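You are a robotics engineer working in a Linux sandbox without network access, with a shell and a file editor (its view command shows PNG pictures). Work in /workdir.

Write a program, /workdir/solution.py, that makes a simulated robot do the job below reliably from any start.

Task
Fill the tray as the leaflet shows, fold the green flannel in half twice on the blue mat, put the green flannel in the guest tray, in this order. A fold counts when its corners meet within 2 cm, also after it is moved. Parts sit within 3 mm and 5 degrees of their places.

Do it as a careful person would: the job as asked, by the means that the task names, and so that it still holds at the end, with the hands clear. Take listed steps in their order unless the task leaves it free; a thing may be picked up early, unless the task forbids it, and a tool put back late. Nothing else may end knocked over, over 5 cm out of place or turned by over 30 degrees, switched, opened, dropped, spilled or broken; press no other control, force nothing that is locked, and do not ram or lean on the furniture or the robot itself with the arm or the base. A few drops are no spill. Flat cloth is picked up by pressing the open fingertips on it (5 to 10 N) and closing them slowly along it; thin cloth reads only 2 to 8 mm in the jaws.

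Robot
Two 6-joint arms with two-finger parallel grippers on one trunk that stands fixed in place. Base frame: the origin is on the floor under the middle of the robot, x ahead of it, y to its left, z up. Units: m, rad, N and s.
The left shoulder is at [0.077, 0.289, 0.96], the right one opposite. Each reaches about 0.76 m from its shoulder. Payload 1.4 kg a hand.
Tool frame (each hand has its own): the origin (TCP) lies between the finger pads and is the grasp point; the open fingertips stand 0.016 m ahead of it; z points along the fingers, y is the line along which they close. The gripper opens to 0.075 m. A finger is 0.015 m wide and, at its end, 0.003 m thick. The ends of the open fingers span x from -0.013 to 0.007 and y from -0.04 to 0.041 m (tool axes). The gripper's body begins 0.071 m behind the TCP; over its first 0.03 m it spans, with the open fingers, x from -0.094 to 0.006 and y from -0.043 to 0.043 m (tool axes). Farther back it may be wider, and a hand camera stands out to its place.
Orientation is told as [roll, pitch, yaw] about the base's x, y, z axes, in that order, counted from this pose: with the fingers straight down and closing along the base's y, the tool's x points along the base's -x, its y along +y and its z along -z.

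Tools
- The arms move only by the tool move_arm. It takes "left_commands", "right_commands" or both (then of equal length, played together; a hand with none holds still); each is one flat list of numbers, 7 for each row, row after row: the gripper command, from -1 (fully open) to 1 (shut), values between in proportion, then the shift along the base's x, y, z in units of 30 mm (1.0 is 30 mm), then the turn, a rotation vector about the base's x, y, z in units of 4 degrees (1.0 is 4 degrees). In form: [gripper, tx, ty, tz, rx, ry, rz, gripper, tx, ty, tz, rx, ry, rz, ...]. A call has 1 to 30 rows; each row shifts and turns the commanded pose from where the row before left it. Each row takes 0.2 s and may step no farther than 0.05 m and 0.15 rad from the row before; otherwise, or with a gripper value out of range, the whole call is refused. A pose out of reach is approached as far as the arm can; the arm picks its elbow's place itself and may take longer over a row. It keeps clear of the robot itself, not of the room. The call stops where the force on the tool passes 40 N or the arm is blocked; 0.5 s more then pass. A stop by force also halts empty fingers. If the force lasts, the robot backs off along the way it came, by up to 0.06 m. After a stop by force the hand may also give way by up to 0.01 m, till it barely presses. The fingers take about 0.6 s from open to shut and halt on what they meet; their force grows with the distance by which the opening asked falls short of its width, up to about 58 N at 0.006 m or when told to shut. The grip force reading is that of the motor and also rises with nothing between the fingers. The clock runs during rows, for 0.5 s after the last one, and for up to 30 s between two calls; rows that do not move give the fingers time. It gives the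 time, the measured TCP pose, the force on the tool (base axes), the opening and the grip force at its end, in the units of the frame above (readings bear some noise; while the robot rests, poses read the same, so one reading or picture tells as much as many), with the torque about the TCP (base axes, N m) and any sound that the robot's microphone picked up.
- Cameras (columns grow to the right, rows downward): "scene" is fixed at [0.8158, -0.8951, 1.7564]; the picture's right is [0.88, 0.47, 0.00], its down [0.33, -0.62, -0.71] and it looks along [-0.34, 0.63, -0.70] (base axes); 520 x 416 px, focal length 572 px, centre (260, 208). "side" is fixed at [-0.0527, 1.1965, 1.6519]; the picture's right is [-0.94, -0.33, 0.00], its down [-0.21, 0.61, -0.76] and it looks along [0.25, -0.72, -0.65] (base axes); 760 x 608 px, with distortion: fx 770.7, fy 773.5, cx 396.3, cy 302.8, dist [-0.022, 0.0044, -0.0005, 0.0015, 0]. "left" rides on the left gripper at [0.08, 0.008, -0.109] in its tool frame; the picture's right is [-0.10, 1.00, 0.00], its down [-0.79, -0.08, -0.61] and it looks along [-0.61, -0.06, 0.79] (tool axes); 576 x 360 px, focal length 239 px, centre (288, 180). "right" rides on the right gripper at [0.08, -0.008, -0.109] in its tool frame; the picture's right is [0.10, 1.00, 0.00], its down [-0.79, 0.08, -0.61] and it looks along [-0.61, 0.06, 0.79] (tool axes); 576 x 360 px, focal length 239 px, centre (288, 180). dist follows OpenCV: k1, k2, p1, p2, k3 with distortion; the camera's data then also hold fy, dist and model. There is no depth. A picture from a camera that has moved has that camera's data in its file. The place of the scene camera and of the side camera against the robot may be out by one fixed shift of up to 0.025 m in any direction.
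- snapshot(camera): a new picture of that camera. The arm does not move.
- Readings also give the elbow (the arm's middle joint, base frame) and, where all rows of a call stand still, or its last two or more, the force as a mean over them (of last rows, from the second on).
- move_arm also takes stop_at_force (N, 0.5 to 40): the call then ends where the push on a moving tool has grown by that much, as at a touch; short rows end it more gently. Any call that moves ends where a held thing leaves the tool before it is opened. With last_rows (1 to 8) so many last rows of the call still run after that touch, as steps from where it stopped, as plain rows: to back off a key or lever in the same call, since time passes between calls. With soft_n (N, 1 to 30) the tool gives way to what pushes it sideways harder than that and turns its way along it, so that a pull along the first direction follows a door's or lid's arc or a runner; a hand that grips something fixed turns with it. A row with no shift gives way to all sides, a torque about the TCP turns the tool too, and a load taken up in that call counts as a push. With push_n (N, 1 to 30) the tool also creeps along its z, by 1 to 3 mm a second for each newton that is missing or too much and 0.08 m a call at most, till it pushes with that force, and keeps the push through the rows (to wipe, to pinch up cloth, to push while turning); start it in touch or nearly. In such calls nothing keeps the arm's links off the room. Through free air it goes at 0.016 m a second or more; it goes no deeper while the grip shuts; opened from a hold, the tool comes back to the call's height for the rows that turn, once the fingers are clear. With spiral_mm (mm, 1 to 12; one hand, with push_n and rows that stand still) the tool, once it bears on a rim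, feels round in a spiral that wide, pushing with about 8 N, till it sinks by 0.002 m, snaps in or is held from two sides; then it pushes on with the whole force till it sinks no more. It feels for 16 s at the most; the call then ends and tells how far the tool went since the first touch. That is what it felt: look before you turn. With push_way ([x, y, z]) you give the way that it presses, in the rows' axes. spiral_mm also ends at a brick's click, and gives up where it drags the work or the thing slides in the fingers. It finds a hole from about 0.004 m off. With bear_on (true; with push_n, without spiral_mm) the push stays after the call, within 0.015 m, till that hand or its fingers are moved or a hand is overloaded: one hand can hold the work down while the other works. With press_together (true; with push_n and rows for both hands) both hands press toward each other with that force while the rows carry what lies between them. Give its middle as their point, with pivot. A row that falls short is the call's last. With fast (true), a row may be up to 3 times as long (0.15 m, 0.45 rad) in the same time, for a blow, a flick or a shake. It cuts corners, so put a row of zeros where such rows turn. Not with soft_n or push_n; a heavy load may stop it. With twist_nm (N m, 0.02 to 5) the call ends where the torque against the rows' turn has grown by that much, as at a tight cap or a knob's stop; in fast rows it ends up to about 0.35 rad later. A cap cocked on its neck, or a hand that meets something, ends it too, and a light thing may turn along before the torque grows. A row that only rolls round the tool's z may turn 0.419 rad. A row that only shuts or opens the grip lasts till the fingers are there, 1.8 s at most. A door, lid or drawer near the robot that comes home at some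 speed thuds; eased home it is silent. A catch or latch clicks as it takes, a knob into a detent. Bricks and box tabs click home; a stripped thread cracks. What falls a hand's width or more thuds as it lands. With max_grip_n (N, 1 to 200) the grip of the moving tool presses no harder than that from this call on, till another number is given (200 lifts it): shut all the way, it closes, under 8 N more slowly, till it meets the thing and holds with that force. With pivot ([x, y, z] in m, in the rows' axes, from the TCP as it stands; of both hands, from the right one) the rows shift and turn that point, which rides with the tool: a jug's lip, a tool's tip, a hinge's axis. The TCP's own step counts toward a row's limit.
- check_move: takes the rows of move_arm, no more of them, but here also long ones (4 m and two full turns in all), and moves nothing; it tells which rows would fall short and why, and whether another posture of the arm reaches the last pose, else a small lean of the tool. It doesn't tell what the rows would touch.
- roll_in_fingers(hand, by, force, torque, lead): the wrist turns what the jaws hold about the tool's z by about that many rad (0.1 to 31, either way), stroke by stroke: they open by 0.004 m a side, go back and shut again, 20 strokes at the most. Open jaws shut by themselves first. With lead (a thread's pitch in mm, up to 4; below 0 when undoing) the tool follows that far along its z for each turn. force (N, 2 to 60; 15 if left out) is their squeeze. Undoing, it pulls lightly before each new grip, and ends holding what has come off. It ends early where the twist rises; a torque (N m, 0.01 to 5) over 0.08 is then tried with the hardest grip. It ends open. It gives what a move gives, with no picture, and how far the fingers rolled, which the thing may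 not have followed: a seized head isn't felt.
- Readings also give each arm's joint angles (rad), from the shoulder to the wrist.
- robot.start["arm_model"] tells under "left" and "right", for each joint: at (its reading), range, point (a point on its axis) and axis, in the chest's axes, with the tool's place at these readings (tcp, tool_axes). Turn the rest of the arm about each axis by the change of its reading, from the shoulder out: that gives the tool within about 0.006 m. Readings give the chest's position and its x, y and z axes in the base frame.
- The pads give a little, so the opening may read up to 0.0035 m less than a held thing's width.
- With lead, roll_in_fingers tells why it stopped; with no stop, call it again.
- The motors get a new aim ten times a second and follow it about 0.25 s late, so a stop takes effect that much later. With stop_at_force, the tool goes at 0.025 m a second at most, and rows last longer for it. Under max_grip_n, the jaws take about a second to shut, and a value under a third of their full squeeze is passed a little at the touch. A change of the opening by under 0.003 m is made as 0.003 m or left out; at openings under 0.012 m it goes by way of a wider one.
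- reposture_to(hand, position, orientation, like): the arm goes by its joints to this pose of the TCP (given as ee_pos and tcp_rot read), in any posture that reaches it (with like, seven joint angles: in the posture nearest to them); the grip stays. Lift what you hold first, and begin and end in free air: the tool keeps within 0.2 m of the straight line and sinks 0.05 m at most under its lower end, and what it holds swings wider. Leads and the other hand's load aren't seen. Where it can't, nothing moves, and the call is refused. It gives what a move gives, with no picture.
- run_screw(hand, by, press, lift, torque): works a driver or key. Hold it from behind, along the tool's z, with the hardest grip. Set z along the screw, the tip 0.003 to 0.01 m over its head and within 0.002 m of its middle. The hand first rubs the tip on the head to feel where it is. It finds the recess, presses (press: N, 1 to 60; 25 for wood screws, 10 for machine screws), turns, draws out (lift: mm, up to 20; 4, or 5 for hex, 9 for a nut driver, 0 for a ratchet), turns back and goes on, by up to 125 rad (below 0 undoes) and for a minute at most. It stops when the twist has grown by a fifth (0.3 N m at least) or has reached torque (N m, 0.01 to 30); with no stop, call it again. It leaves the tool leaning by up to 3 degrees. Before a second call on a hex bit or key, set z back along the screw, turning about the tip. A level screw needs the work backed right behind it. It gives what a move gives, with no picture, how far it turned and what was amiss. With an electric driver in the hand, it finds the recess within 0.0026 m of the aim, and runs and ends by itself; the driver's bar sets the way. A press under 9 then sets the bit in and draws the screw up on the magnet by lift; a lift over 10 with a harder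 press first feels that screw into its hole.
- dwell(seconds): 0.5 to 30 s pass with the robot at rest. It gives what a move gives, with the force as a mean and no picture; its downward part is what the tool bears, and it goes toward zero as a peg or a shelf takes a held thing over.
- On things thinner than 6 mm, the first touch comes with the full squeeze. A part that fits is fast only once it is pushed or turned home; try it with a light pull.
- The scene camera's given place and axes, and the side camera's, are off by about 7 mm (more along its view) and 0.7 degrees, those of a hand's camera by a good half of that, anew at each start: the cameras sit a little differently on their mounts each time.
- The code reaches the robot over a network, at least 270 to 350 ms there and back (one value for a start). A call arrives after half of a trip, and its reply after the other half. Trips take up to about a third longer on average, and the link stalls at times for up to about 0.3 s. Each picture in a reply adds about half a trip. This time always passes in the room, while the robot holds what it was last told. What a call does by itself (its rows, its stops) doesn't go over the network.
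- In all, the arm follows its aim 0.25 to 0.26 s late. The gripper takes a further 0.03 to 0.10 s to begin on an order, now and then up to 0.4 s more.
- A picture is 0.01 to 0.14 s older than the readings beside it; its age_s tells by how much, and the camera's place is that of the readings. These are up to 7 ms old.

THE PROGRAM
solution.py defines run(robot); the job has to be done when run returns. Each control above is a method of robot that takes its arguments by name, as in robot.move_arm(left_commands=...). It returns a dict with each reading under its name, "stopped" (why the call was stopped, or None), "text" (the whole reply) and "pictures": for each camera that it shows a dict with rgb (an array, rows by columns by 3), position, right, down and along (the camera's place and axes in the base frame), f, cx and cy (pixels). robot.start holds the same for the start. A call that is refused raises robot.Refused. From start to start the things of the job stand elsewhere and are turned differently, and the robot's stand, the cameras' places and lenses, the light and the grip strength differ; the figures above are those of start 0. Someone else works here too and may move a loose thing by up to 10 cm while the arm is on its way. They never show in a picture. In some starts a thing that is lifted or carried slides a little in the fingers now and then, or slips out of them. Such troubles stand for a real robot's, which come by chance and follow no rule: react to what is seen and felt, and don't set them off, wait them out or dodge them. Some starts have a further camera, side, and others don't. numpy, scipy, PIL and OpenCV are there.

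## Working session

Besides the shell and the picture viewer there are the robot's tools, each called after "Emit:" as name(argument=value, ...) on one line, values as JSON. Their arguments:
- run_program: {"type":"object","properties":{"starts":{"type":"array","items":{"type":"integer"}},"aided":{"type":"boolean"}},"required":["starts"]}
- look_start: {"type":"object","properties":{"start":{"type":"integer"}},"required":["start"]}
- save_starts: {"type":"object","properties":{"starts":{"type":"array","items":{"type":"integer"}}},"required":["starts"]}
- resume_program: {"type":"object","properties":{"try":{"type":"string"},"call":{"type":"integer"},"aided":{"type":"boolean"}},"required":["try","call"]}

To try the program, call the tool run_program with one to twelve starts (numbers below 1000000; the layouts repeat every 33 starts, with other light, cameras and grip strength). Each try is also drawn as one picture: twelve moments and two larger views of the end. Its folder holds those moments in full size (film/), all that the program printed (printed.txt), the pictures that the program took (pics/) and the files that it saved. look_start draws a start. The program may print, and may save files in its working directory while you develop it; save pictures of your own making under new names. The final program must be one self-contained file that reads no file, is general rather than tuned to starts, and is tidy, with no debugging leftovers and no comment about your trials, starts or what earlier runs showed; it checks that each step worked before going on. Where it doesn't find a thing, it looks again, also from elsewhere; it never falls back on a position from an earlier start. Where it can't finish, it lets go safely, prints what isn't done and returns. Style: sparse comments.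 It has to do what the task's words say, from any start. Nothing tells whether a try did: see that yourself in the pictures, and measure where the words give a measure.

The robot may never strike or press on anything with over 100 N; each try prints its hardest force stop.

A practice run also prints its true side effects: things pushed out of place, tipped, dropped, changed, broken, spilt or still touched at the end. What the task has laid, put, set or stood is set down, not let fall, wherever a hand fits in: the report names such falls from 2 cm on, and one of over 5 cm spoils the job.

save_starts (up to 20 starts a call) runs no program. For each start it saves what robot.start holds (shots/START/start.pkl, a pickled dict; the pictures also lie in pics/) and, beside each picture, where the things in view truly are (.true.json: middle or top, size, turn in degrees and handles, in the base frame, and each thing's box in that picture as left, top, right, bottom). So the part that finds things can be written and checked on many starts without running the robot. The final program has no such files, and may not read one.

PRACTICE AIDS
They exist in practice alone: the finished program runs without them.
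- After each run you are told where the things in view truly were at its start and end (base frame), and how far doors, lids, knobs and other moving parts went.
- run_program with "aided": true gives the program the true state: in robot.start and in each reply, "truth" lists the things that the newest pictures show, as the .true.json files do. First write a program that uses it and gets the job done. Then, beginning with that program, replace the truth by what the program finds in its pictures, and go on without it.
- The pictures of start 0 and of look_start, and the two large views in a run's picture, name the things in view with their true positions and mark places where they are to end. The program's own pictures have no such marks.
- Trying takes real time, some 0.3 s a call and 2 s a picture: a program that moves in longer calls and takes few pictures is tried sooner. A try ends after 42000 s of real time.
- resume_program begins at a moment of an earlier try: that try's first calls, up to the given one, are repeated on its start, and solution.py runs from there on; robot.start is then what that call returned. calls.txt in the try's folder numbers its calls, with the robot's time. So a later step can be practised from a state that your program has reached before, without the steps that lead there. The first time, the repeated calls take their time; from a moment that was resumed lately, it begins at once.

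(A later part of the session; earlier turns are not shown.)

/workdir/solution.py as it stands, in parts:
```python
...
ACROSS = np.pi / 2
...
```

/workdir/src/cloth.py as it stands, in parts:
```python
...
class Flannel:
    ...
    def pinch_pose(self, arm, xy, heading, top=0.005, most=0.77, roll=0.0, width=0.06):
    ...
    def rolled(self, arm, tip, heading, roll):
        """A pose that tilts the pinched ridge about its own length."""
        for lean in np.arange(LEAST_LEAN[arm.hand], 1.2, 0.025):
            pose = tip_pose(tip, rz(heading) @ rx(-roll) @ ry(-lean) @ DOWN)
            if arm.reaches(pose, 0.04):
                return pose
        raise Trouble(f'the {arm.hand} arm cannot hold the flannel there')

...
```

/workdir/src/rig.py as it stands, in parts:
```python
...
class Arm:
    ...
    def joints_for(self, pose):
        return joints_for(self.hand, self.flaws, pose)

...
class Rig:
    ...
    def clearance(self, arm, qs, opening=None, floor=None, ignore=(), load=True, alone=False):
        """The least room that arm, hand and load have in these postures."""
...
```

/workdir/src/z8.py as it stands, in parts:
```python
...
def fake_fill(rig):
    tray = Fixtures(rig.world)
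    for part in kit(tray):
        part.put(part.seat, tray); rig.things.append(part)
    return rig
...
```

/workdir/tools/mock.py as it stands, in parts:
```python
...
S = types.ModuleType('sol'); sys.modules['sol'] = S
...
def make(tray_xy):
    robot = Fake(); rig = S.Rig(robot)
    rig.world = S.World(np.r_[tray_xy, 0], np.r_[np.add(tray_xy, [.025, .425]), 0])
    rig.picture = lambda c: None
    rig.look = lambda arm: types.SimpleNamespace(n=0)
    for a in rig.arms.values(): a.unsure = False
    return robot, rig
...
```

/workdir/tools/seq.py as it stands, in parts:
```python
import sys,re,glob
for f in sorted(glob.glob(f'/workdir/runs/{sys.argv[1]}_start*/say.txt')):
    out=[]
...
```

View /workdir/v/a.png

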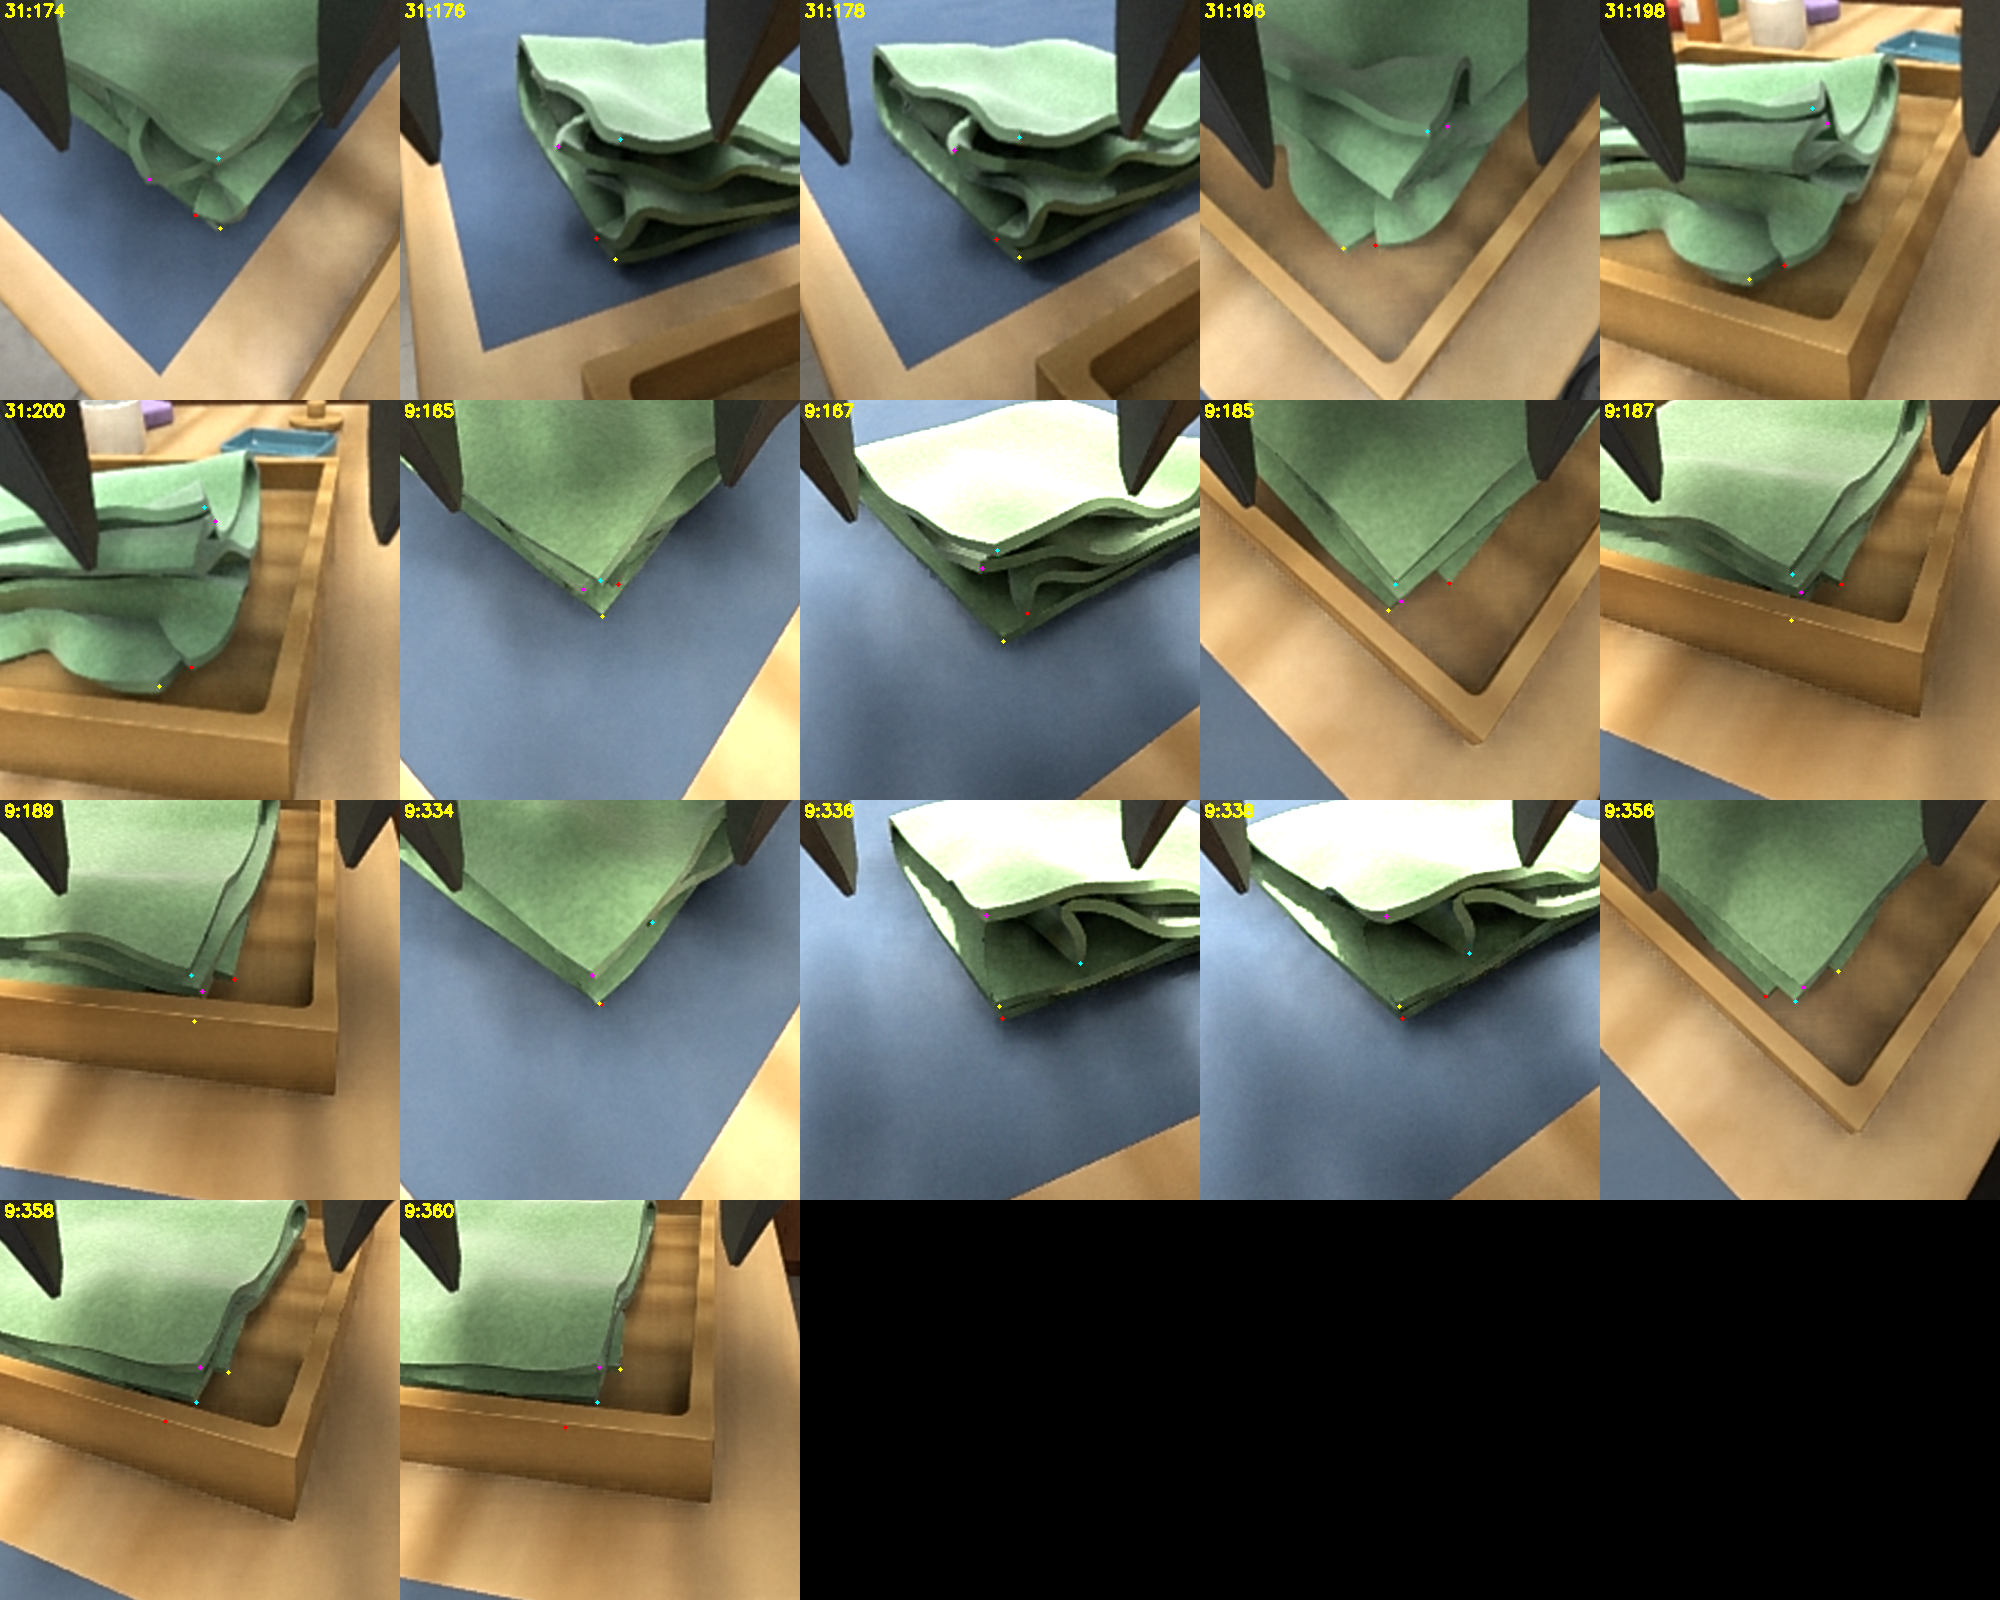

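```bash
cd /workdir
grep -H -E "TROUBLE|STOP" runs/041_start*/say.txt | sed 's/runs\/041_start//; s/\/say.txt//; s/| T .*//' | grep -v "held thing" | cut -c1-230 | awk '{k=$0; sub(/^[^]]*\]/,"",k); split($0,a,":"); k=a[1] substr(k,1,70); if(!(k in s)){s[k]=1; print}}' | head -50; cat tools/mock.py | head -80; cat tools/m1.py
```

```text
10:[154 391s] TROUBLE no free way for the right arm [spread fetch_corner take hover] 
10:[290 780s] TROUBLE the right hand cannot pinch the flannel where it lies [one_round reopen hover] 
11:[75 194s] STOP None ['right hand out of reach, approached as far as the arm can: row 4 (row 4: the arm would meet the other arm; short by 0.01 m and 0.0 rad)'] {}
11:[81 207s] TROUBLE the right hand cannot pinch the flannel where it lies [one_round fold_once take_near_corners hover] 
11:[199 543s] TROUBLE the flannel is not in the fingers [spread pick take pinch] 
15:[109 283s] STOP None ['right hand out of reach, approached as far as the arm can: row 11 (row 11: the arm would meet the other arm; short by 0.008 m and 0.087 rad)'] {'right': array([0.425, 0.29 , 0.787])}
15:[109 283s] TROUBLE the hands were stopped with the flannel [spread put_down carry] 
15:[138 364s] TROUBLE the right hand has no room [one_round fold_once glide glide] 
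15:[208 554s] STOP None ['left hand out of reach, approached as far as the arm can: row 1 (row 1: the arm would meet the other arm; short by 0.008 m and 0.0 rad)'] {}
15:[217 567s] TROUBLE the right hand was stopped on its way [one_round fold_once take_near_corners hover] 
15:[242 621s] TROUBLE the hands were stopped with the flannel [spread fetch_corner draw_to_station carry] 
2:[272 702s] TROUBLE no corner of the flannel came free [spread fetch_corner] 
20:[138 336s] STOP None ['right hand out of reach, approached as far as the arm can: row 3 (row 3: the arm would meet the other arm; short by 0.005 m and 0.0 rad)'] {}
20:[162 396s] TROUBLE the right hand has no room [one_round fold_once glide glide] 
5:[50 109s] TROUBLE no free way for the right arm [spread fetch_corner take hover] 
5:[128 316s] TROUBLE the lower half does not lie flat [one_round fold_once] 
5:[320 830s] TROUBLE the right hand has no room [spread put_down carry move] 
5:[321 832s] STOP None ['right hand out of reach, approached as far as the arm can: row 6 (row 6: the arm would meet the other arm; short by 0.027 m and 0.052 rad)'] {'right': array([0.449, 0.242, 0.789])}
6:[102 254s] TROUBLE no free way for the right arm [spread fetch_corner take hover] 
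8:[50 114s] STOP None ["right hand out of reach, approached as far as the arm can: row 2 (row 2: the arm would meet the robot's body; short by 0.008 m and 0.0 rad)"] {}
8:[52 118s] TROUBLE the flannel is not in the fingers [spread fetch_corner take pinch] 
8:[128 346s] TROUBLE the right hand has no room [one_round fold_once glide glide] 
8:[169 454s] TROUBLE no free way for the right arm [spread fetch_corner take hover] 
"""kinematic stand-in for the robot, to catch errors and reach problems offline"""
import sys, os, pickle, types, numpy as np
os.makedirs('/tmp/mock', exist_ok=True); os.chdir('/tmp/mock')
if os.path.exists('say.txt'): os.remove('say.txt')
S = types.ModuleType('sol'); sys.modules['sol'] = S
exec(compile(open('/workdir/solution.py').read(), '/workdir/solution.py', 'exec'), S.__dict__)
from scipy.spatial.transform import Rotation as Rot
class Fake:
    class Refused(Exception): pass
    def __init__(s):
        s.pose = {h: S.PARKED[h] for h in S.SIDE}; s.open = {h: .075 for h in S.SIDE}; s.t = 0; s.trace = []
        s.start = pickle.load(open('/workdir/shots/0/start.pkl', 'rb')); s.start.update(s.reply())
    def reply(s):
        r = dict(t=s.t, stopped=None, text='')
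        for h, (p, R) in s.pose.items():
            q = S.ik(h, (p, R)); assert q is not None, 'out of reach'
            r.update({h + '_joint angles': np.insert(q, 2, 0), h + '_ee_pos': p, h + '_tcp_rot': Rot.from_matrix(R @ S.DOWN).as_euler('xyz'),
                      h + '_opening': s.open[h], h + '_contact_force': [0, 0, 0]})
        return r
    def move_arm(s, left_commands=None, right_commands=None, **kw):
        n = len(left_commands or right_commands) // 7
        for k in range(n):
            for h, c in (('left', left_commands), ('right', right_commands)):
                if c:
                    row = np.array(c[7 * k:7 * k + 7]); assert abs(row[0]) <= 1, row
                    s.pose[h] = S.nudged(s.pose[h], row[1:] * np.repeat([.03, np.radians(4)], 3)); s.open[h] = max(.075 * (1 - row[0]) / 2, .004)
            s.trace.append((dict(s.pose), dict(s.open)))
        s.t += .2 * n + .9
        return s.reply()
    def reposture_to(s, hand, position, orientation): return s.reply()
    def dwell(s, seconds): s.t += seconds; return s.reply()
def make(tray_xy):
    robot = Fake(); rig = S.Rig(robot)
    rig.world = S.World(np.r_[tray_xy, 0], np.r_[np.add(tray_xy, [.025, .425]), 0])
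    rig.picture = lambda c: None
    rig.look = lambda arm: types.SimpleNamespace(n=0)
    for a in rig.arms.values(): a.unsure = False
    return robot, rig
LAYOUTS = [(.455, 0), (.455, .1), (.505, .05), (.355, .05), (.355, -.1), (.505, -.1), (.405, .1)]
from mock import *
import traceback, cv2, time
POLY = [None]
def fake_map(views, points):
    o = points[0, 0, :2]; m = np.zeros(points.shape[:2], np.uint8)
    cv2.fillPoly(m, [np.round((np.array(POLY[0]) - o) / .002 * 16).astype(np.int32)[:, ::-1]], 1, shift=4)
    return m, np.zeros(m.shape, bool)
S.cloth_map = fake_map
def rect(c, w, h, yaw=0): return c + np.array([[0, 0], [w, 0], [w, h], [0, h]]) @ S.rz(yaw)[:2, :2].T
for L in [LAYOUTS[int(a)] for a in sys.argv[1:]] or LAYOUTS:
    robot, rig = make(L); S.fake_fill(rig); f = S.Flannel(rig); print(L, f.station.round(3), f.mat_corner.round(3))
    S.note = lambda *a: None
    def t(name, fn):
        t0, c0 = robot.t, time.process_time()
        try: r = fn(); print('  ', name, 'ok %.0fs cpu %.1f' % (robot.t - t0, time.process_time() - c0)) if os.environ.get('V') else 0; return r
        except S.Trouble as e:
            print('  ', name, 'TROUBLE', e, [(x.name, x.lineno) for x in traceback.extract_tb(e.__traceback__)[2:6]]); f.recover()
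    st = f.station
    w = S.TRAIL_WAY; n = S.left_of(w)
    POLY[0] = [st - .015 * w, st + .24 * w - .09 * n, st + .40 * w, st + .24 * w + .09 * n]
    o = t('survey', f.survey)
    t('spread', lambda: f.spread(o))
    POLY[0] = rect(st + [0.0, 0.01], .31, .31)
    o = t('survey', f.survey); ends = o.near_edge(); assert ends
    POLY[0] = rect(np.array([max(f.mat_corner[0] + 0.045, 0.305) - .005, st[1] + .01]), .31, .31)
    t('fold_once', lambda: f.fold_once(ends))
    for dx, dy, yaw in ((0, 0, 0), (.02, .02, .08), (-.02, -.02, -.08)):
        q = rect(POLY[0][0] * 0 + [max(f.mat_corner[0] + 0.045, 0.305) - .005 + dx, st[1] + .01 + dy], .158, .31, yaw); POLY[0] = q
        f.survey(); t(f'reopen {dx}', lambda: f.reopen(q))
        t(f'fold_again {dx}', lambda: f.fold_again(q))
        q = rect(q[0], .158, .158, yaw); POLY[0] = q
        t(f'stow {dx}', lambda: f.stow(q))
    POLY[0] = rect(np.array(L) + S.BAY - .079, .158, .158)
    f.folds = 2
    o = t('survey', lambda: f.survey(.022, L[1] + np.array([-.1, .02])))
```

```bash
cd /workdir && sed -n 1,242p src/kin.py | grep -v '^$' | head -200
```

```text
"""Fill the guest tray, then flatten the flannel, fold it twice and lay it in the tray."""
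import contextlib
import copy
import functools
import itertools
import cv2
import numpy as np
from scipy import ndimage
from scipy.spatial import ConvexHull
from scipy.spatial.transform import Rotation as Rot
TABLE = 0.74
UP = np.array([0.0, 0.0, 1.0])
class Trouble(Exception):
    pass
# ---------------------------------------------------------------- geometry
def rx(a):
    c, s = np.cos(a), np.sin(a)
    return np.array([[1, 0, 0], [0, c, -s], [0, s, c]])
def ry(a):
    c, s = np.cos(a), np.sin(a)
    return np.array([[c, 0, s], [0, 1, 0], [-s, 0, c]])
def rz(a):
    c, s = np.cos(a), np.sin(a)
    return np.array([[c, -s, 0], [s, c, 0], [0, 0, 1]])
def turn(vec):
    return cv2.Rodrigues(np.array(vec, float))[0]
def turn_vec(R):
    return Rot.from_matrix(R).as_rotvec()
def wrap(a, period=2 * np.pi):
    return (a + period / 2) % period - period / 2
def norm(v):
    return np.linalg.norm(v, axis=-1)
def unit(v):
    return v / (norm(v)[..., None] + 1e-12)
def cross(a, b):
    return a[..., [1, 2, 0]] * b[..., [2, 0, 1]] - a[..., [2, 0, 1]] * b[..., [1, 2, 0]]
def bearing(v):
    return np.arctan2(v[1], v[0])
def at(xy, z):
    return np.array([xy[0], xy[1], z])
def compose(a, b):
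    return a[0] + a[1] @ b[0], a[1] @ b[1]
def invert(a):
    return -a[1].T @ a[0], a[1].T
def carry(pose, points):
    return np.asarray(points) @ pose[1].T + pose[0]
def nudged(pose, twist):
    return pose[0] + twist[:3], turn(twist[3:6]) @ pose[1]
def shifted(pose, shift):
    return pose[0] + shift, pose[1]
def gap(a, b):
    return np.r_[a[0] - b[0], turn_vec(a[1] @ b[1].T)]
def between(a, b, share):
    return nudged(a, gap(b, a) * share)
def flat_pose(xy_yaw, z=TABLE):
    return at(xy_yaw, z), rz(xy_yaw[2])
# ---------------------------------------------------------------- arms
DOWN = np.diag([-1.0, 1.0, -1.0])
SIDE = {'left': 1.0, 'right': -1.0}
Q_LOW = np.array([-2.583, -1.536, 0.035, -1.536, 0.035, -2.059])
Q_HIGH = np.array([3.019, 2.059, 3.054, 1.536, 3.107, 2.059])
UPPER, FORE, FORE_BEND, WRIST = 0.264, np.hypot(0.245, 0.06), np.arctan2(0.06, 0.245), 0.074
TCP_FROM_WRIST = np.array([0.044, 0.0, 0.1663])
LINK_MASS = np.array([1.5, 1.0, 0.47, 0.4, 0.6])
JOINT_STIFFNESS = np.array([130.0, 78.0, 135.0, 24.0, 50.0, 20.0])
JAW = 0.075
TIP = 0.016
def tool_rot(heading, lean, spin=0.0):
    """Fingers down, leaning forward along the heading, then spun about their own line."""
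    return rz(heading) @ ry(-lean) @ rz(spin) @ DOWN
def tip_of(pose):
    return pose[0] + TIP * pose[1][:, 2]
def tip_pose(tip, R):
    return np.asarray(tip, float) - TIP * R[:, 2], R
def arm_base(hand):
    return np.array([0.06, 0.3 * SIDE[hand], 0.96])
def chain(hand, q):
    s = -SIDE[hand]
    R1 = rz(s * q[0])
    shoulder = arm_base(hand) + 0.02 * R1[:, 0]
    elbow = shoulder + UPPER * (R1 @ ry(q[1]))[:, 2]
    wrist = elbow + FORE * (R1 @ ry(q[1] + q[2] - FORE_BEND))[:, 2]
    R4 = R1 @ ry(q[1] + q[2] + q[3] - np.pi)
    centre = wrist - WRIST * R4[:, 2]
    R5 = R4 @ rx(-s * (q[4] - np.pi / 2))
    R = R5 @ rz(-s * q[5]) @ DOWN
    points = np.array([arm_base(hand), shoulder, elbow, wrist, centre, centre])
    axes = np.array([s * UP, R1[:, 1], R1[:, 1], R1[:, 1], -s * R4[:, 0], -s * R5[:, 2]])
    return (centre + R @ TCP_FROM_WRIST, R), points, axes
def fk(hand, q):
    return chain(hand, q)[0]
def ik(hand, pose):
    p, R = pose
    s = -SIDE[hand]
    c = p - R @ TCP_FROM_WRIST - arm_base(hand)
    yaw = bearing(c)
    M = rz(-yaw) @ R @ DOWN
    side = -np.arcsin(min(1.0, max(-1.0, M[1, 2])))
    pitch = np.arctan2(M[0, 2], M[2, 2])
    spin = np.arctan2(M[1, 0], M[1, 1])
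    r = np.hypot(c[0], c[1]) - 0.02 + WRIST * np.sin(pitch)
    z = c[2] + WRIST * np.cos(pitch)
    bend = (r * r + z * z - UPPER ** 2 - FORE ** 2) / (2 * UPPER * FORE)
    if abs(bend) > 1:
        return None
    bend = np.arccos(bend)
    lift = np.arctan2(r, z) - np.arctan2(FORE * np.sin(bend), UPPER + FORE * np.cos(bend))
    elbow = bend + FORE_BEND
    return np.array([s * yaw, lift, elbow, wrap(pitch + np.pi - lift - elbow), np.pi / 2 - s * side, -s * spin])
def slack(q):
    """How far the joints are from their ends and from the stretched elbow."""
    if q is None:
        return -1.0
    return min((q - Q_LOW).min(), (Q_HIGH - q).min(), (q[2] - FORE_BEND - 0.2) / 2)
def gravity_torques(tool, points, axes):
    R = tool[1]
    centres = np.vstack([(points[1:4] + points[2:5]) / 2, points[4] + 0.02 * R[:, 2], points[4] + R @ [0.01, 0, 0.08]])
    arms = centres[None] - points[:, None]
    torques = 9.8 * LINK_MASS * (arms[..., 0] * axes[:, None, 1] - arms[..., 1] * axes[:, None, 0])
    return np.triu(torques, -1).sum(1)
# An arm's errors: joint zeros, sag per N m, play, then the twists of its foot and of its tool.
FLAW_MEAN = np.r_[np.radians([0, 0, 0, 0, 0, 0, 0, 0.04, 0.04, 0.38, 1.2, 0, -0.11, 0, 0, 0, -0.06, 0]),
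                  0.008, 0, 0, np.radians([0, -1.0, 0]), np.zeros(6)]
FLAW_SPREAD = np.r_[np.radians([0.7, 0.5, 0.5, 2.5, 2.5, 2.5, 0.01, 0.04, 0.06, 0.15, 0.5, 0.01, 0.06, 0.04, 0.05, 0.05, 0.05, 0.06]),
                    0.012, 0.008, 0.004, np.radians([0.4, 0.7, 0.7]), np.full(3, 0.0012), np.radians([0.3, 0.3, 0.3])]
MOST_STRAIN = 0.165
def jacobian(tool, points, axes):
    return np.hstack([cross(axes, tool[0] - points), axes]).T
def strain(hand, flaws, q):
    """The joint turns that stand for the foot's twist, and their derivative by it."""
    tool, points, axes = chain(hand, q)
    foot = np.eye(6)
    foot[:3, 3:] = cross(np.eye(3), tool[0] - points[0]).T
    by_foot = np.linalg.solve(jacobian(tool, points, axes), foot)
    turns = by_foot @ flaws[18:24]
    k = np.abs(turns).argmax()
    if abs(turns[k]) <= MOST_STRAIN:
        return turns, by_foot
    share = MOST_STRAIN / abs(turns[k])
    return share * turns, share * (by_foot - np.outer(turns, by_foot[k]) / turns[k])
def flawed(hand, flaws, read, q, sense):
    """The tool's true pose for a read one, and its derivative by the flaws."""
    links = chain(hand, q)
    load = gravity_torques(*links)
    slipped = q + flaws[:6] + flaws[6:12] * load + flaws[12:18] * sense
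    turns, by_foot = strain(hand, flaws, slipped)
    true = chain(hand, slipped + turns)
    p, R = compose(compose(true[0], compose(invert(links[0]), read)), (flaws[24:27], turn(flaws[27:30])))
    joints = jacobian(*links)
    return (p, R), np.hstack([joints, joints * load, joints * sense, jacobian(*true) @ by_foot, np.kron(np.eye(2), R)])
def joints_for(hand, flaws, pose):
    """The joint readings that put the tool truly there, or None."""
    q = true = ik(hand, compose(pose, invert((flaws[24:27], turn(flaws[27:30])))))
    if q is None:
        return None
    for _ in range(3):
        q = true - strain(hand, flaws, q)[0]
    return q - flaws[:6] - flaws[6:12] * gravity_torques(*chain(hand, q))
# A finger's slices in the tool's frame: z, x of its far edge, thickness.
FINGER = np.array([[0.016, -0.007, 0.0035], [-0.011, -0.030, 0.008], [-0.025, -0.044, 0.014],
                   [-0.040, -0.066, 0.020], [-0.048, -0.095, 0.023], [-0.071, -0.095, 0.025]])
FINGER_NEAR = 0.006
def finger_corners(opening, side):
    return np.array([[[x, side * (opening / 2 + y), z] for x in (far, FINGER_NEAR) for y in (0, thick)] for z, far, thick in FINGER])
```

```bash
cd /workdir/tools && cat > m3.py <<'E'
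from mock import *
robot, rig = make((.355, .1)); S.fake_fill(rig); f = S.Flannel(rig); print(f.station, f.mat_corner)
R, L = f.right, f.left
def lean(p): return np.arccos(-p[1][2, 2]) if p else np.nan
xs = np.arange(.26, .43, .02)
for name, fn in (('R pinch ACROSS lean', lambda x, y: lean(f.pinch_pose(R, np.array([x, y]), S.ACROSS, most=1.0))),
                 ('R pinch heading0 lean', lambda x, y: lean(f.pinch_pose(R, np.array([x, y]), 0.0, most=1.0))),
                 ('R pinch heading pi lean', lambda x, y: lean(f.pinch_pose(R, np.array([x, y]), np.pi, most=1.0))),
                 ('R rolled room mm/100', lambda x, y: 10 * rig.clearance(R, [R.joints_for(f.rolled(R, [x, y, .74 + z], S.ACROSS, .55)) for z in (.02, .046)], .022, .73, alone=True)),
                 ('L rolled room', lambda x, y: 10 * rig.clearance(L, [L.joints_for(f.rolled(L, [x, y + .29, .74 + z], S.ACROSS, .55)) for z in (.02, .046)], .022, .73, alone=True))):
    print(name); print('     ', ' '.join('%5.2f' % x for x in xs))
    for y in np.arange(.24, .36, .03):
        row = []
        for x in xs:
            try: row.append(fn(x, y))
            except S.Trouble: row.append(np.nan)
        print('%5.2f' % y, ' '.join('%5.2f' % v for v in row))
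E
python3 m3.py; cd ..; grep -h -E "station" runs/041_start*/say.txt | head -12; grep -h -E "\] laid" runs/041_start{8,15,20,9,27,31,5,10}/say.txt | cut -c1-60 | head -20
```

```text
[0.295 0.257] [0.17  0.245]
R pinch ACROSS lean
       0.26  0.28  0.30  0.32  0.34  0.36  0.38  0.40  0.42
 0.24  0.35  0.38  0.40  0.45  0.50  0.55   nan   nan   nan
 0.27  0.45  0.50  0.53  0.58  0.60  0.65   nan   nan   nan
 0.30  0.58  0.60  0.65  0.68  0.73  0.78   nan   nan   nan
 0.33  0.70  0.73  0.78   nan   nan   nan   nan   nan   nan
R pinch heading0 lean
       0.26  0.28  0.30  0.32  0.34  0.36  0.38  0.40  0.42
 0.24   nan   nan   nan   nan   nan   nan   nan   nan   nan
 0.27   nan   nan   nan   nan   nan   nan   nan   nan   nan
 0.30   nan   nan   nan   nan   nan   nan   nan   nan   nan
 0.33   nan   nan   nan   nan   nan   nan   nan   nan   nan
R pinch heading pi lean
       0.26  0.28  0.30  0.32  0.34  0.36  0.38  0.40  0.42
 0.24   nan   nan   nan   nan   nan   nan   nan   nan   nan
 0.27   nan   nan   nan   nan   nan   nan   nan   nan   nan
 0.30   nan   nan   nan   nan   nan   nan   nan   nan   nan
 0.33   nan   nan   nan   nan   nan   nan   nan   nan   nan
R rolled room mm/100
       0.26  0.28  0.30  0.32  0.34  0.36  0.38  0.40  0.42
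 0.24 -0.22 -0.07  0.09  0.16  0.16  0.16  0.16  0.16  0.14
 0.27 -0.22 -0.07  0.09  0.21  0.20  0.20  0.20  0.20  0.20
 0.30 -0.21 -0.08  0.09  0.20  0.20  0.20  0.20  0.19  0.03
 0.33 -0.23 -0.08  0.11  0.19  0.19  0.12  0.09  0.02 -0.20
L rolled room
       0.26  0.28  0.30  0.32  0.34  0.36  0.38  0.40  0.42
 0.24  0.06  0.22  0.22  0.22  0.22  0.22  0.22  0.22  0.22
 0.27  0.22  0.22  0.22  0.22  0.22  0.22  0.22  0.22  0.22
 0.30  0.22  0.22  0.22  0.22  0.22  0.22  0.22  0.22  0.22
 0.33  0.22  0.22  0.22  0.22  0.22  0.22  0.22  0.22  0.22
[28 54s] station [0.3318 0.197 ] [0.2718 0.145 ]
[28 58s] station [0.295  0.1937] [0.2249 0.1417]
[28 56s] station [0.295  0.2448] [0.1699 0.1968]
[28 54s] station [0.295  0.2593] [0.1721 0.2473]
[242 621s] TROUBLE the hands were stopped with the flannel [spread fetch_corner draw_to_station carry] | T ((574,523,3),(419,254,25),(261,290,7),(296,571,13)) open 0.78 | l 1 (58,-89,-88) w4.8
[28 54s] station [0.295 0.15 ] [0.2275 0.092 ]
[28 55s] station [0.295 0.241] [0.1813 0.189 ]
[28 55s] station [0.295  0.2568] [0.2257 0.2448]
[28 52s] station [0.295 0.258] [0.2694 0.246 ]
[28 54s] station [0.3517 0.21  ] [0.3317 0.198 ]
[28 56s] station [0.3287 0.15  ] [0.2687 0.0909]
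[28 55s] station [0.2955 0.2049] [0.2755 0.1929]
[121 327s] laid [None (308,520)] | T ((419,223,88),(355,218,
[125 337s] laid [(329,205) (305,514)] | T ((418,225,96),(328
[263 745s] laid [(287,221) (296,537)] | T ((416,519,86),(293
[135 352s] laid [(275,270) (274,586)] | T ((272,586,3),(275,
[159 389s] laid [(278,257) (290,570)] | T ((394,244,103),(39
[123 318s] laid [(301,192) (294,506)] | T ((404,203,94),(299
[284 725s] laid [None (298,494)] | T ((351,200,3),(395,194,8
[288 735s] laid [None (287,497)] | T ((340,204,3),(397,196,9
[292 746s] laid [(302,193) (287,505)] | T ((300,191,3),(399,
[186 486s] laid [(301,266) (292,579)] | T ((293,578,3),(304,
[136 344s] laid [(319,258) (317,568)] | T ((410,264,97),(326
[120 295s] laid [None (382,523)] | T ((387,522,13),(399,208,
[124 305s] laid [(400,212) (371,522)] | T ((375,520,13),(402
[128 316s] laid [(400,213) (374,522)] | T ((378,520,13),(402
[156 390s] laid [(348,227) (352,539)] | T ((478,516,98),(474
[268 727s] laid [(322,186) (306,497)] | T ((303,496,6),(321,
```

```bash
cd /workdir && grep -H -E "\] (near taken|down )" runs/041_start*/say.txt | sed 's/runs\/041_start//; s/\/say.txt//; s/| T [^|]*|/|/' | cut -c1-170 | head -24; cat twin/sim.py | head -150
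```

```text
10:[263 714s] near taken | l 3 (-1,11,-1) w6.6 | r 2 (-7,-24,3) w4.4
10:[270 732s] down [(-0,1,25) (-1,-1,35)] | l 3 (-5,6,-9) w3.4 | r 2 (-2,-25,3) w4.4
15:[130 340s] near taken | l 3 (-2,7,0) w4.1 | r 2 (-2,-21,-3) w4.1
15:[137 357s] down [(-3,-3,26) (-5,-0,23)] | l 3 (-2,8,-0) w4.1 | r 2 (-3,-22,1) w4.1
20:[154 377s] near taken | l 1 (-5,5,9) w5.0 | r 0 (-3,-17,20) w3.6
20:[161 394s] down [(-4,-3,25) (-6,-0,27)] | l 1 (-10,5,7) w5.0 | r 0 (-14,-11,21) w3.6
27:[181 474s] near taken | l 3 (-3,6,1) w4.0 | r 2 (-1,-23,11) w4.0
27:[188 492s] down [(0,2,29) (-2,-0,15)] | l 3 (-2,7,1) w3.6 | r 2 (-9,-23,10) w4.0
31:[131 333s] near taken | l 3 (2,11,5) w6.8 | r 0 (2,-13,13) w5.4
31:[138 349s] down [(-1,-2,20) (-2,-1,17)] | l 3 (-2,10,4) w6.8 | r 0 (-7,-10,10) w5.1
5:[115 283s] near taken | l 3 (1,7,0) w4.0 | r 2 (2,-21,0) w5.1
5:[151 378s] near taken | l 0 (0,3,14) w5.0 | r 1 (-1,-17,2) w3.7
5:[158 396s] down [(2,-1,31) (-3,-2,26)] | l 0 (-7,4,12) w4.8 | r 1 (-6,-13,5) w3.7
8:[116 314s] near taken | l 3 (-0,8,1) w4.0 | r 0 (-0,-4,8) w4.3
8:[127 343s] down [(0,-1,28) (-2,1,21)] | l 3 (-5,8,0) w4.0 | r 0 (-6,-1,7) w4.3
8:[258 733s] near taken | l 0 (-2,11,1) w4.0 | r 3 (-0,-6,12) w2.2
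8:[265 750s] down [(-1,-1,29) (-6,-1,26)] | l 0 (-6,12,0) w3.8 | r 3 (-5,-7,10) w2.2
9:[118 307s] near taken | l 3 (1,6,2) w3.7 | r 0 (0,-14,4) w4.3
9:[125 323s] down [(3,1,22) (-1,-2,21)] | l 3 (-3,7,2) w3.7 | r 0 (-4,-13,4) w4.0
9:[279 714s] near taken | l 2 (1,12,-1) w5.5 | r 1 (-11,-22,2) w5.5
9:[294 750s] down [(3,0,24) (2,-1,23)] | l 2 (-5,12,1) w5.3 | r 1 (-11,-20,-0) w5.3
"""My own rough model of the flannel (plain MuJoCo flex), driven by the real Flannel code through a fake robot."""
import sys, os, pickle, types, time, copy, numpy as np, cv2, mujoco
from scipy.spatial.transform import Rotation as Rot
import warnings; warnings.simplefilter("ignore"); mujoco.set_mju_user_warning(lambda m: None)
def load(*names):
    S = types.ModuleType('sol'); sys.modules['sol'] = S
    for n in names: exec(compile(open(f'/workdir/src/{n}.py').read(), f'/workdir/src/{n}.py', 'exec'), S.__dict__)
    return S
S = load('kin', 'cam', 'world', 'rig', 'setup', 'parts', 'plan', 'outline', os.environ.get('CLOTH', 'cloth'))
np.set_printoptions(precision=4, suppress=True, linewidth=170)
N, CELL, TABLE = 11, .031, .74
IJ = np.array([(i, j) for i in range(N) for j in range(N)]); FLAT = np.c_[IJ * CELL, np.zeros(N * N)]
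def tris(i0=0, i1=N - 1, j0=0, j1=N - 1):
    return np.array([t for i in range(i0, i1) for j in range(j0, j1) for a in [i * N + j] for t in ((a, a + N, a + N + 1), (a, a + N + 1, a + 1))])
HQ = 363 + np.array([0, 1, 2, 3, 4, 5, 6, 8, 10, 11, 12, 13, 14, 15, 16, 18]); S.SLIDE = 0.
TRI = tris(); CORNERS = [0, (N - 1) * N, N * N - 1, N - 1]
FINE = np.array([np.bincount(t, w, N * N) for t in TRI for w in np.array([[4, 1, 1], [1, 4, 1], [1, 1, 4], [2, 2, 2]]) / 6])
P0 = dict(young=1e5, mass=.04, radius=.003, mu_mat=.6, mu_self=.4, mu_finger=2., grip=2., kp=1200, kz=200, etc=.005, eimp=".97 .99 .002", reach=.0, slip=.004, apart=.014, dt=.002, it=150, damp=.0003, tc=.006, imp='.95 .99 .002', bd=1e-3)
fl = lambda a: ' '.join(map(str, np.ravel(a)))
def build(tray, p):
    verts = ''.join(f'<body name="v{k}" pos="{fl(x)}"><inertial pos="0 0 0" mass="{p["mass"] / N / N}" diaginertia="1e-9 1e-9 1e-9"/>' +
                    ''.join(f'<joint type="slide" axis="{a}" damping="{p["damp"]}"/>' for a in ('1 0 0', '0 1 0', '0 0 1')) + '</body>' for k, x in enumerate(FLAT))
    def flex(name, T, inner):
        ids, E = np.unique(T, return_inverse=True)
        return f'<flex name="{name}" dim="2" radius="{p["radius"]}" body="{" ".join(f"v{k}" for k in ids)}" vertex="{fl(np.zeros((len(ids), 3)))}" element="{fl(E)}">{inner}</flex>'
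    flexes = flex('c', TRI, f'<contact contype="0" conaffinity="0" selfcollide="none" internal="false"/><elasticity young="{p["young"]}" poisson="0" thickness=".002" elastic2d="bend" damping="{p["bd"]}"/>')
    for k, (a, b) in enumerate((a, b) for a in ((0, 5), (5, 10)) for b in ((0, 5), (5, 10))):
        flexes += flex(f'p{k}', tris(*a, *b), f'<contact contype="1" conaffinity="7" selfcollide="auto" internal="false" condim="3" friction="{p["mu_self"]}" solref="{p["tc"]} 1" solimp="{p["imp"]}"/>')
    meshes = hands = acts = eqs = ''
    for side in (-1, 1):
        for k in range(3):
            pts = [[x, side * y, z] for z, far, thick in S.FINGER[k:k + 2] for x in (far, S.FINGER_NEAR) for y in (0, thick)]
            meshes += f'<mesh name="f{side}{k}" vertex="{fl(pts)}"/>'
    for h in S.SIDE:
        fingers = ''.join(f'<body name="{h}{side}" gravcomp="1"><inertial pos="0 0 0" mass=".05" diaginertia="1e-5 1e-5 1e-5"/><joint name="{h}f{side}" type="slide" axis="0 {side} 0" damping="8" armature=".1" range="0.0 .04" solreflimit=".004 1"/><joint type="slide" axis="0 0 -1" stiffness="{p["kz"]}" springref="-.003" damping="8" armature=".05" range="0 .03" solreflimit=".004 1"/>' +
                          ''.join(f'<geom type="mesh" mesh="f{side}{k}" contype="12" conaffinity="0" priority="2" friction="{p["mu_finger"]}" solref=".004 1" solimp=".995 .999 .002"/>' for k in range(2)) + '</body>' for side in (-1, 1))
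        joints = ''.join(f'<joint name="{h}{k}" type="{"slide" if k < 3 else "hinge"}" axis="{a}" armature="{0 if k < 3 else .01}" damping="{p["kp"] * .09 if k < 3 else 3}"/>' for k, a in enumerate(('1 0 0', '0 1 0', '0 0 1', '0 0 1', '1 0 0', '0 1 0')))
        hands += f'<body name="{h}" gravcomp="1"><inertial pos="0 0 0" mass="1" diaginertia=".01 .01 .01"/>{joints}<body gravcomp="1" quat="0 0 1 0">{fingers}</body></body>'
        acts += ''.join(f'<position joint="{h}{k}" kp="{p["kp"] if k < 3 else 33}"/>' for k in range(6))
        acts += ''.join(f'<position joint="{h}f{side}" kp="2000" forcerange="-{p["grip"]} 30"/>' for side in (-1, 1))
        eqs += f'<joint joint1="{h}f-1" joint2="{h}f1" solref=".004 1"/>'
    c = np.array(tray) + S.BAY; box = lambda x, y, z, a, b, h: f'<geom type="box" pos="{x} {y} {TABLE + z}" size="{a} {b} {h}" contype="2" conaffinity="0" priority="1" friction="{p["mu_mat"]}" solref="{p["tc"]} 1" solimp="{p["imp"]}"/>'
    walls = box(*c, -.006, .104, .104, .014) + box(c[0] - .104, c[1], .004, .004, .108, .024) + box(c[0] + .161, c[1], .004, .061, .108, .024) + ''.join(box(c[0], c[1] + s * .104, .004, .108, .004, .024) for s in (-1, 1))
    pairs = ''
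    return mujoco.MjModel.from_xml_string(f'''<mujoco><compiler angle="radian"/><option timestep="{p["dt"]}" integrator="implicitfast" solver="{p.get("solver", "CG")}" iterations="{p["it"]}" tolerance="1e-8" jacobian="sparse" cone="{p.get("cone", "pyramidal")}" impratio="{p.get("impratio", 1)}"/>
<size memory="100M"/><asset>{meshes}</asset><worldbody><geom type="plane" pos="0 0 {TABLE}" size="1 1 .1" contype="2" conaffinity="0" priority="1" friction="{p["mu_mat"]}" solref="{p["tc"]} 1" solimp="{p["imp"]}"/><geom type="plane" pos="0 0 {TABLE - .002}" size="1 1 .1" contype="0" conaffinity="8" priority="3" condim="1"/>{walls}{verts}{hands}</worldbody>
<deformable>{flexes}</deformable><equality><flex flex="c" solref="{p["etc"]} 1" solimp="{p["eimp"]}"/>{eqs}</equality><contact>{pairs}</contact><actuator>{acts}</actuator></mujoco>''')
class Twin:
    class Refused(Exception): pass
    def __init__(s, tray=(.405, 0), seed=0, noise=.001, **p):
        s.p = {**P0, **p}; s.m = build(tray, s.p); s.d = mujoco.MjData(s.m); s.rng = np.random.default_rng(seed); s.noise = noise
        s.cmd = {h: S.PARKED[h] for h in S.SIDE}; s.want = {h: .075 for h in S.SIDE}; s.t = 0; s.simmed = 0; s.film = None; s.pins = []
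        s.off = {h: np.zeros(3) for h in S.SIDE}
        s.d.ctrl[:] = s.target(); s.d.qpos[HQ] = s.d.ctrl; s.put(FLAT + [.3, .2, TABLE + .003], 0)
        s.start = pickle.load(open('/workdir/shots/0/start.pkl', 'rb')); s.start.update(s.reply())
        rig = s.rig = S.Rig(s); rig.world = S.World(np.r_[tray, 0], np.r_[np.add(tray, [.025, .425]), 0])
        rig.picture = lambda c: None; rig.look = lambda arm: s
        for a in rig.arms.values(): a.unsure = False
        fx = S.Fixtures(rig.world)
        for part in S.kit(fx): part.put(part.seat, fx); rig.things.append(part)
    @property
    def X(s): return s.d.qpos[:363].reshape(-1, 3) + FLAT
    def put(s, X, settle=.5):
        s.d.qpos[:363] = (X - FLAT).ravel(); s.d.qvel[:] = 0; mujoco.mj_forward(s.m, s.d)
        if settle: mujoco.mj_step(s.m, s.d, int(settle / s.p['dt']))
    def flat(s, corner, yaw=0., turns=0, flip=False):
        X = FLAT - [.155, .155, 0]
        if flip: X = X * [1, -1, 1]
        s.put((X @ S.rz(turns * np.pi / 2).T + [.155, .155, 0]) @ S.rz(yaw).T + S.at(corner, TABLE + .0035))
    def true(s, h):
        q = S.ik(h, s.cmd[h]); assert q is not None
        return S.flawed(h, S.FLAW_MEAN, s.cmd[h], q, np.zeros(6))[0]
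    def target(s):
        out = []
        for k, h in enumerate(S.SIDE):
            p, R = s.true(h); e = Rot.from_matrix(R @ S.DOWN).as_euler('ZXY'); old = s.d.ctrl[8 * k + 3:8 * k + 6]
            out += [*(p + s.off[h]), *(old + S.wrap(e - old))] + [s.want[h] / 2 if s.want[h] > 1e-4 else -.003] * 2
        return np.array(out)
    def reply(s):
        r = dict(t=s.t, stopped=None, text='')
        for k, (h, (p, R)) in enumerate(s.cmd.items()):
            z = s.d.qpos[HQ][8 * k:8 * k + 8]; p = p + z[:3] - s.d.ctrl[8 * k:8 * k + 3]; q = S.ik(h, (p, R))
            if q is None: q = S.ik(h, s.cmd[h])
            r.update({h + '_joint angles': np.insert(q, 2, 0), h + '_ee_pos': p, h + '_tcp_rot': Rot.from_matrix(R @ S.DOWN).as_euler('xyz'),
                      h + '_opening': s.reading(z[6] + z[7], h), h + '_contact_force': [0, 0, 0]})
        return r
    def reading(s, w, h):
        pins = [p for p in s.pins if s.m.body(p[0]).name.startswith(h)]
        if s.want[h] > 1e-4 or not pins: return max(w, 0.)
        tip = s.d.xpos[pins[0][0]] + s.d.xmat[pins[0][0]].reshape(3, 3)[:, 2] * .005; grid = FINE @ s.X; near = FINE[S.norm(grid - tip) < .014] @ FLAT; groups = []
        for x in near:
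            if all(S.norm(x - g) > .07 for g in groups): groups.append(x)
        return .001 + .003 * max(len(groups), 1)
    def row(s, T=.2):
        d, a, b = s.d, s.d.ctrl.copy(), s.target(); s.t += T; X = s.X
        near = min(S.norm(X - c[8 * k:8 * k + 3]).min() for k in (0, 1) for c in (a, b)) < .075
        if not near and s.still:
            d.ctrl[:] = b; d.qpos[HQ] = np.where(np.arange(16) % 8 > 5, np.maximum(b, 0), b); d.qvel[363:] = 0; return
        n = int(round(T / .02))
        for k in range(n):
            c = a + (b - a) * (k + 1) / n; c[[6, 7, 14, 15]] = np.clip(c[[6, 7, 14, 15]], d.ctrl[[6, 7, 14, 15]] - .0013, d.ctrl[[6, 7, 14, 15]] + .0013)
            closing = c[[6, 14]] - d.ctrl[[6, 14]]; d.ctrl[:] = c; s.stick(closing); s.steps(int(round(.02 / s.p['dt'])))
        s.simmed += T; s.still = S.norm(s.X - X).max() < .0004
        if s.film is not None: s.film.append(s.frame())
    still = True
    def stick(s, closing):
        m, d, X = s.m, s.d, s.X
        for k, h in enumerate(S.SIDE):
            bodies = [m.body(f'{h}{side}').id for side in (-1, 1)]
            if closing[k] > 1e-6 and d.ctrl[8 * k + 6] > d.qpos[HQ[8 * k + 6]]: s.pins = [p for p in s.pins if p[0] not in bodies]
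            if closing[k] > -1e-6: continue
            s.pins = [p for p in s.pins if p[0] not in bodies or S.norm(d.xpos[p[0]] + d.xmat[p[0]].reshape(3, 3) @ p[2] - p[1] @ X) < s.p['slip']]
            con = d.contact
            for i in np.flatnonzero(np.isin(m.geom_bodyid[con.geom[:, 0]], bodies) & (con.flex[:, 1] > 0) & (con.geom[:, 0] >= 0)):
                b, fx, e = m.geom_bodyid[con.geom[i, 0]], con.flex[i, 1], con.elem[i, 1]; R = d.xmat[b].reshape(3, 3)
                if ((con.pos[i] - d.xpos[b]) @ R)[2] < s.p['reach']: continue
                v = m.flex_vertbodyid[m.flex_vertadr[fx] + m.flex_elem[m.flex_elemdataadr[fx] + 3 * e:][:3]] - 1
                w = np.linalg.lstsq((X[v[1:]] - X[v[0]]).T, con.pos[i] - X[v[0]], rcond=None)[0]; w = np.clip(np.r_[1 - w.sum(), w], 0, 1); w /= w.sum()
                W = np.zeros(N * N); W[v] = w
                if all(p[0] != b or S.norm((p[1] - W) @ FLAT) > s.p['apart'] for p in s.pins): s.pins.append((b, W, (W @ X - d.xpos[b]) @ R))
    def steps(s, n):
        m, d = s.m, s.d; d.qfrc_applied[:] = 0
        if not s.pins: return mujoco.mj_step(m, d, n)
        b, W, off = map(np.array, zip(*s.pins)); K = np.linalg.solve(W @ W.T + .15 * np.eye(len(W)), W).T; rest = W @ FLAT
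        mass = s.p['mass'] / N / N; kk, cc = .9 * mass / s.p['dt'] ** 2, .45 * mass / s.p['dt']
        for _ in range(n):
            e = d.xpos[b] + np.einsum('kij,kj->ki', d.xmat[b].reshape(-1, 3, 3), off) - rest - W @ d.qpos[:363].reshape(-1, 3)
            d.qfrc_applied[:363] = (K @ (kk * np.clip(e, -.012, .012) - cc * W @ d.qvel[:363].reshape(-1, 3))).ravel(); mujoco.mj_step(m, d)
    def frame(s): return s.X, s.d.qpos[HQ]
    def move_arm(s, left_commands=None, right_commands=None, **kw):
        for h, c in (('left', left_commands), ('right', right_commands)):
            if c and np.abs(np.reshape(c, (-1, 7))[:, 1:4].sum(0)).max() > 1: s.off[h] = s.rng.normal(0, s.noise, 3)
        for k in range(len(left_commands or right_commands) // 7):
            for h, c in (('left', left_commands), ('right', right_commands)):
                if c:
                    row = np.array(c[7 * k:7 * k + 7]); s.cmd[h] = S.nudged(s.cmd[h], row[1:] * np.repeat([.03, np.radians(4)], 3)); s.want[h] = .075 * (1 - row[0]) / 2
            s.row()
        s.row(.4)
        return s.reply()
    def reposture_to(s, hand, position, orientation): return s.reply()
    def dwell(s, seconds): s.row(.6); return s.reply()
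    def corners(s): return s.X[CORNERS]
    def state(s): return copy.deepcopy((s.d.qpos, s.d.ctrl, s.cmd, s.want, s.pins, {h: a.__dict__ for h, a in s.rig.arms.items()}))
    def restore(s, st):
        q, c, s.cmd, s.want, s.pins, arms = copy.deepcopy(st); s.d.qpos[:] = q; s.d.ctrl[:] = c; s.d.qvel[:] = 0; s.still = False
        for h, a in arms.items(): s.rig.arms[h].__dict__.update(a)
def cloth_map(views, points):
    o = points[0, 0, :2]; m = np.zeros(points.shape[:2], np.uint8); X = views[0].X
    for t in TRI:
        if X[t, 2].min() < TABLE + .045: cv2.fillConvexPoly(m, np.round((X[t, :2] - o) / .002 * 16).astype(np.int32)[:, ::-1], 1, shift=4)
```

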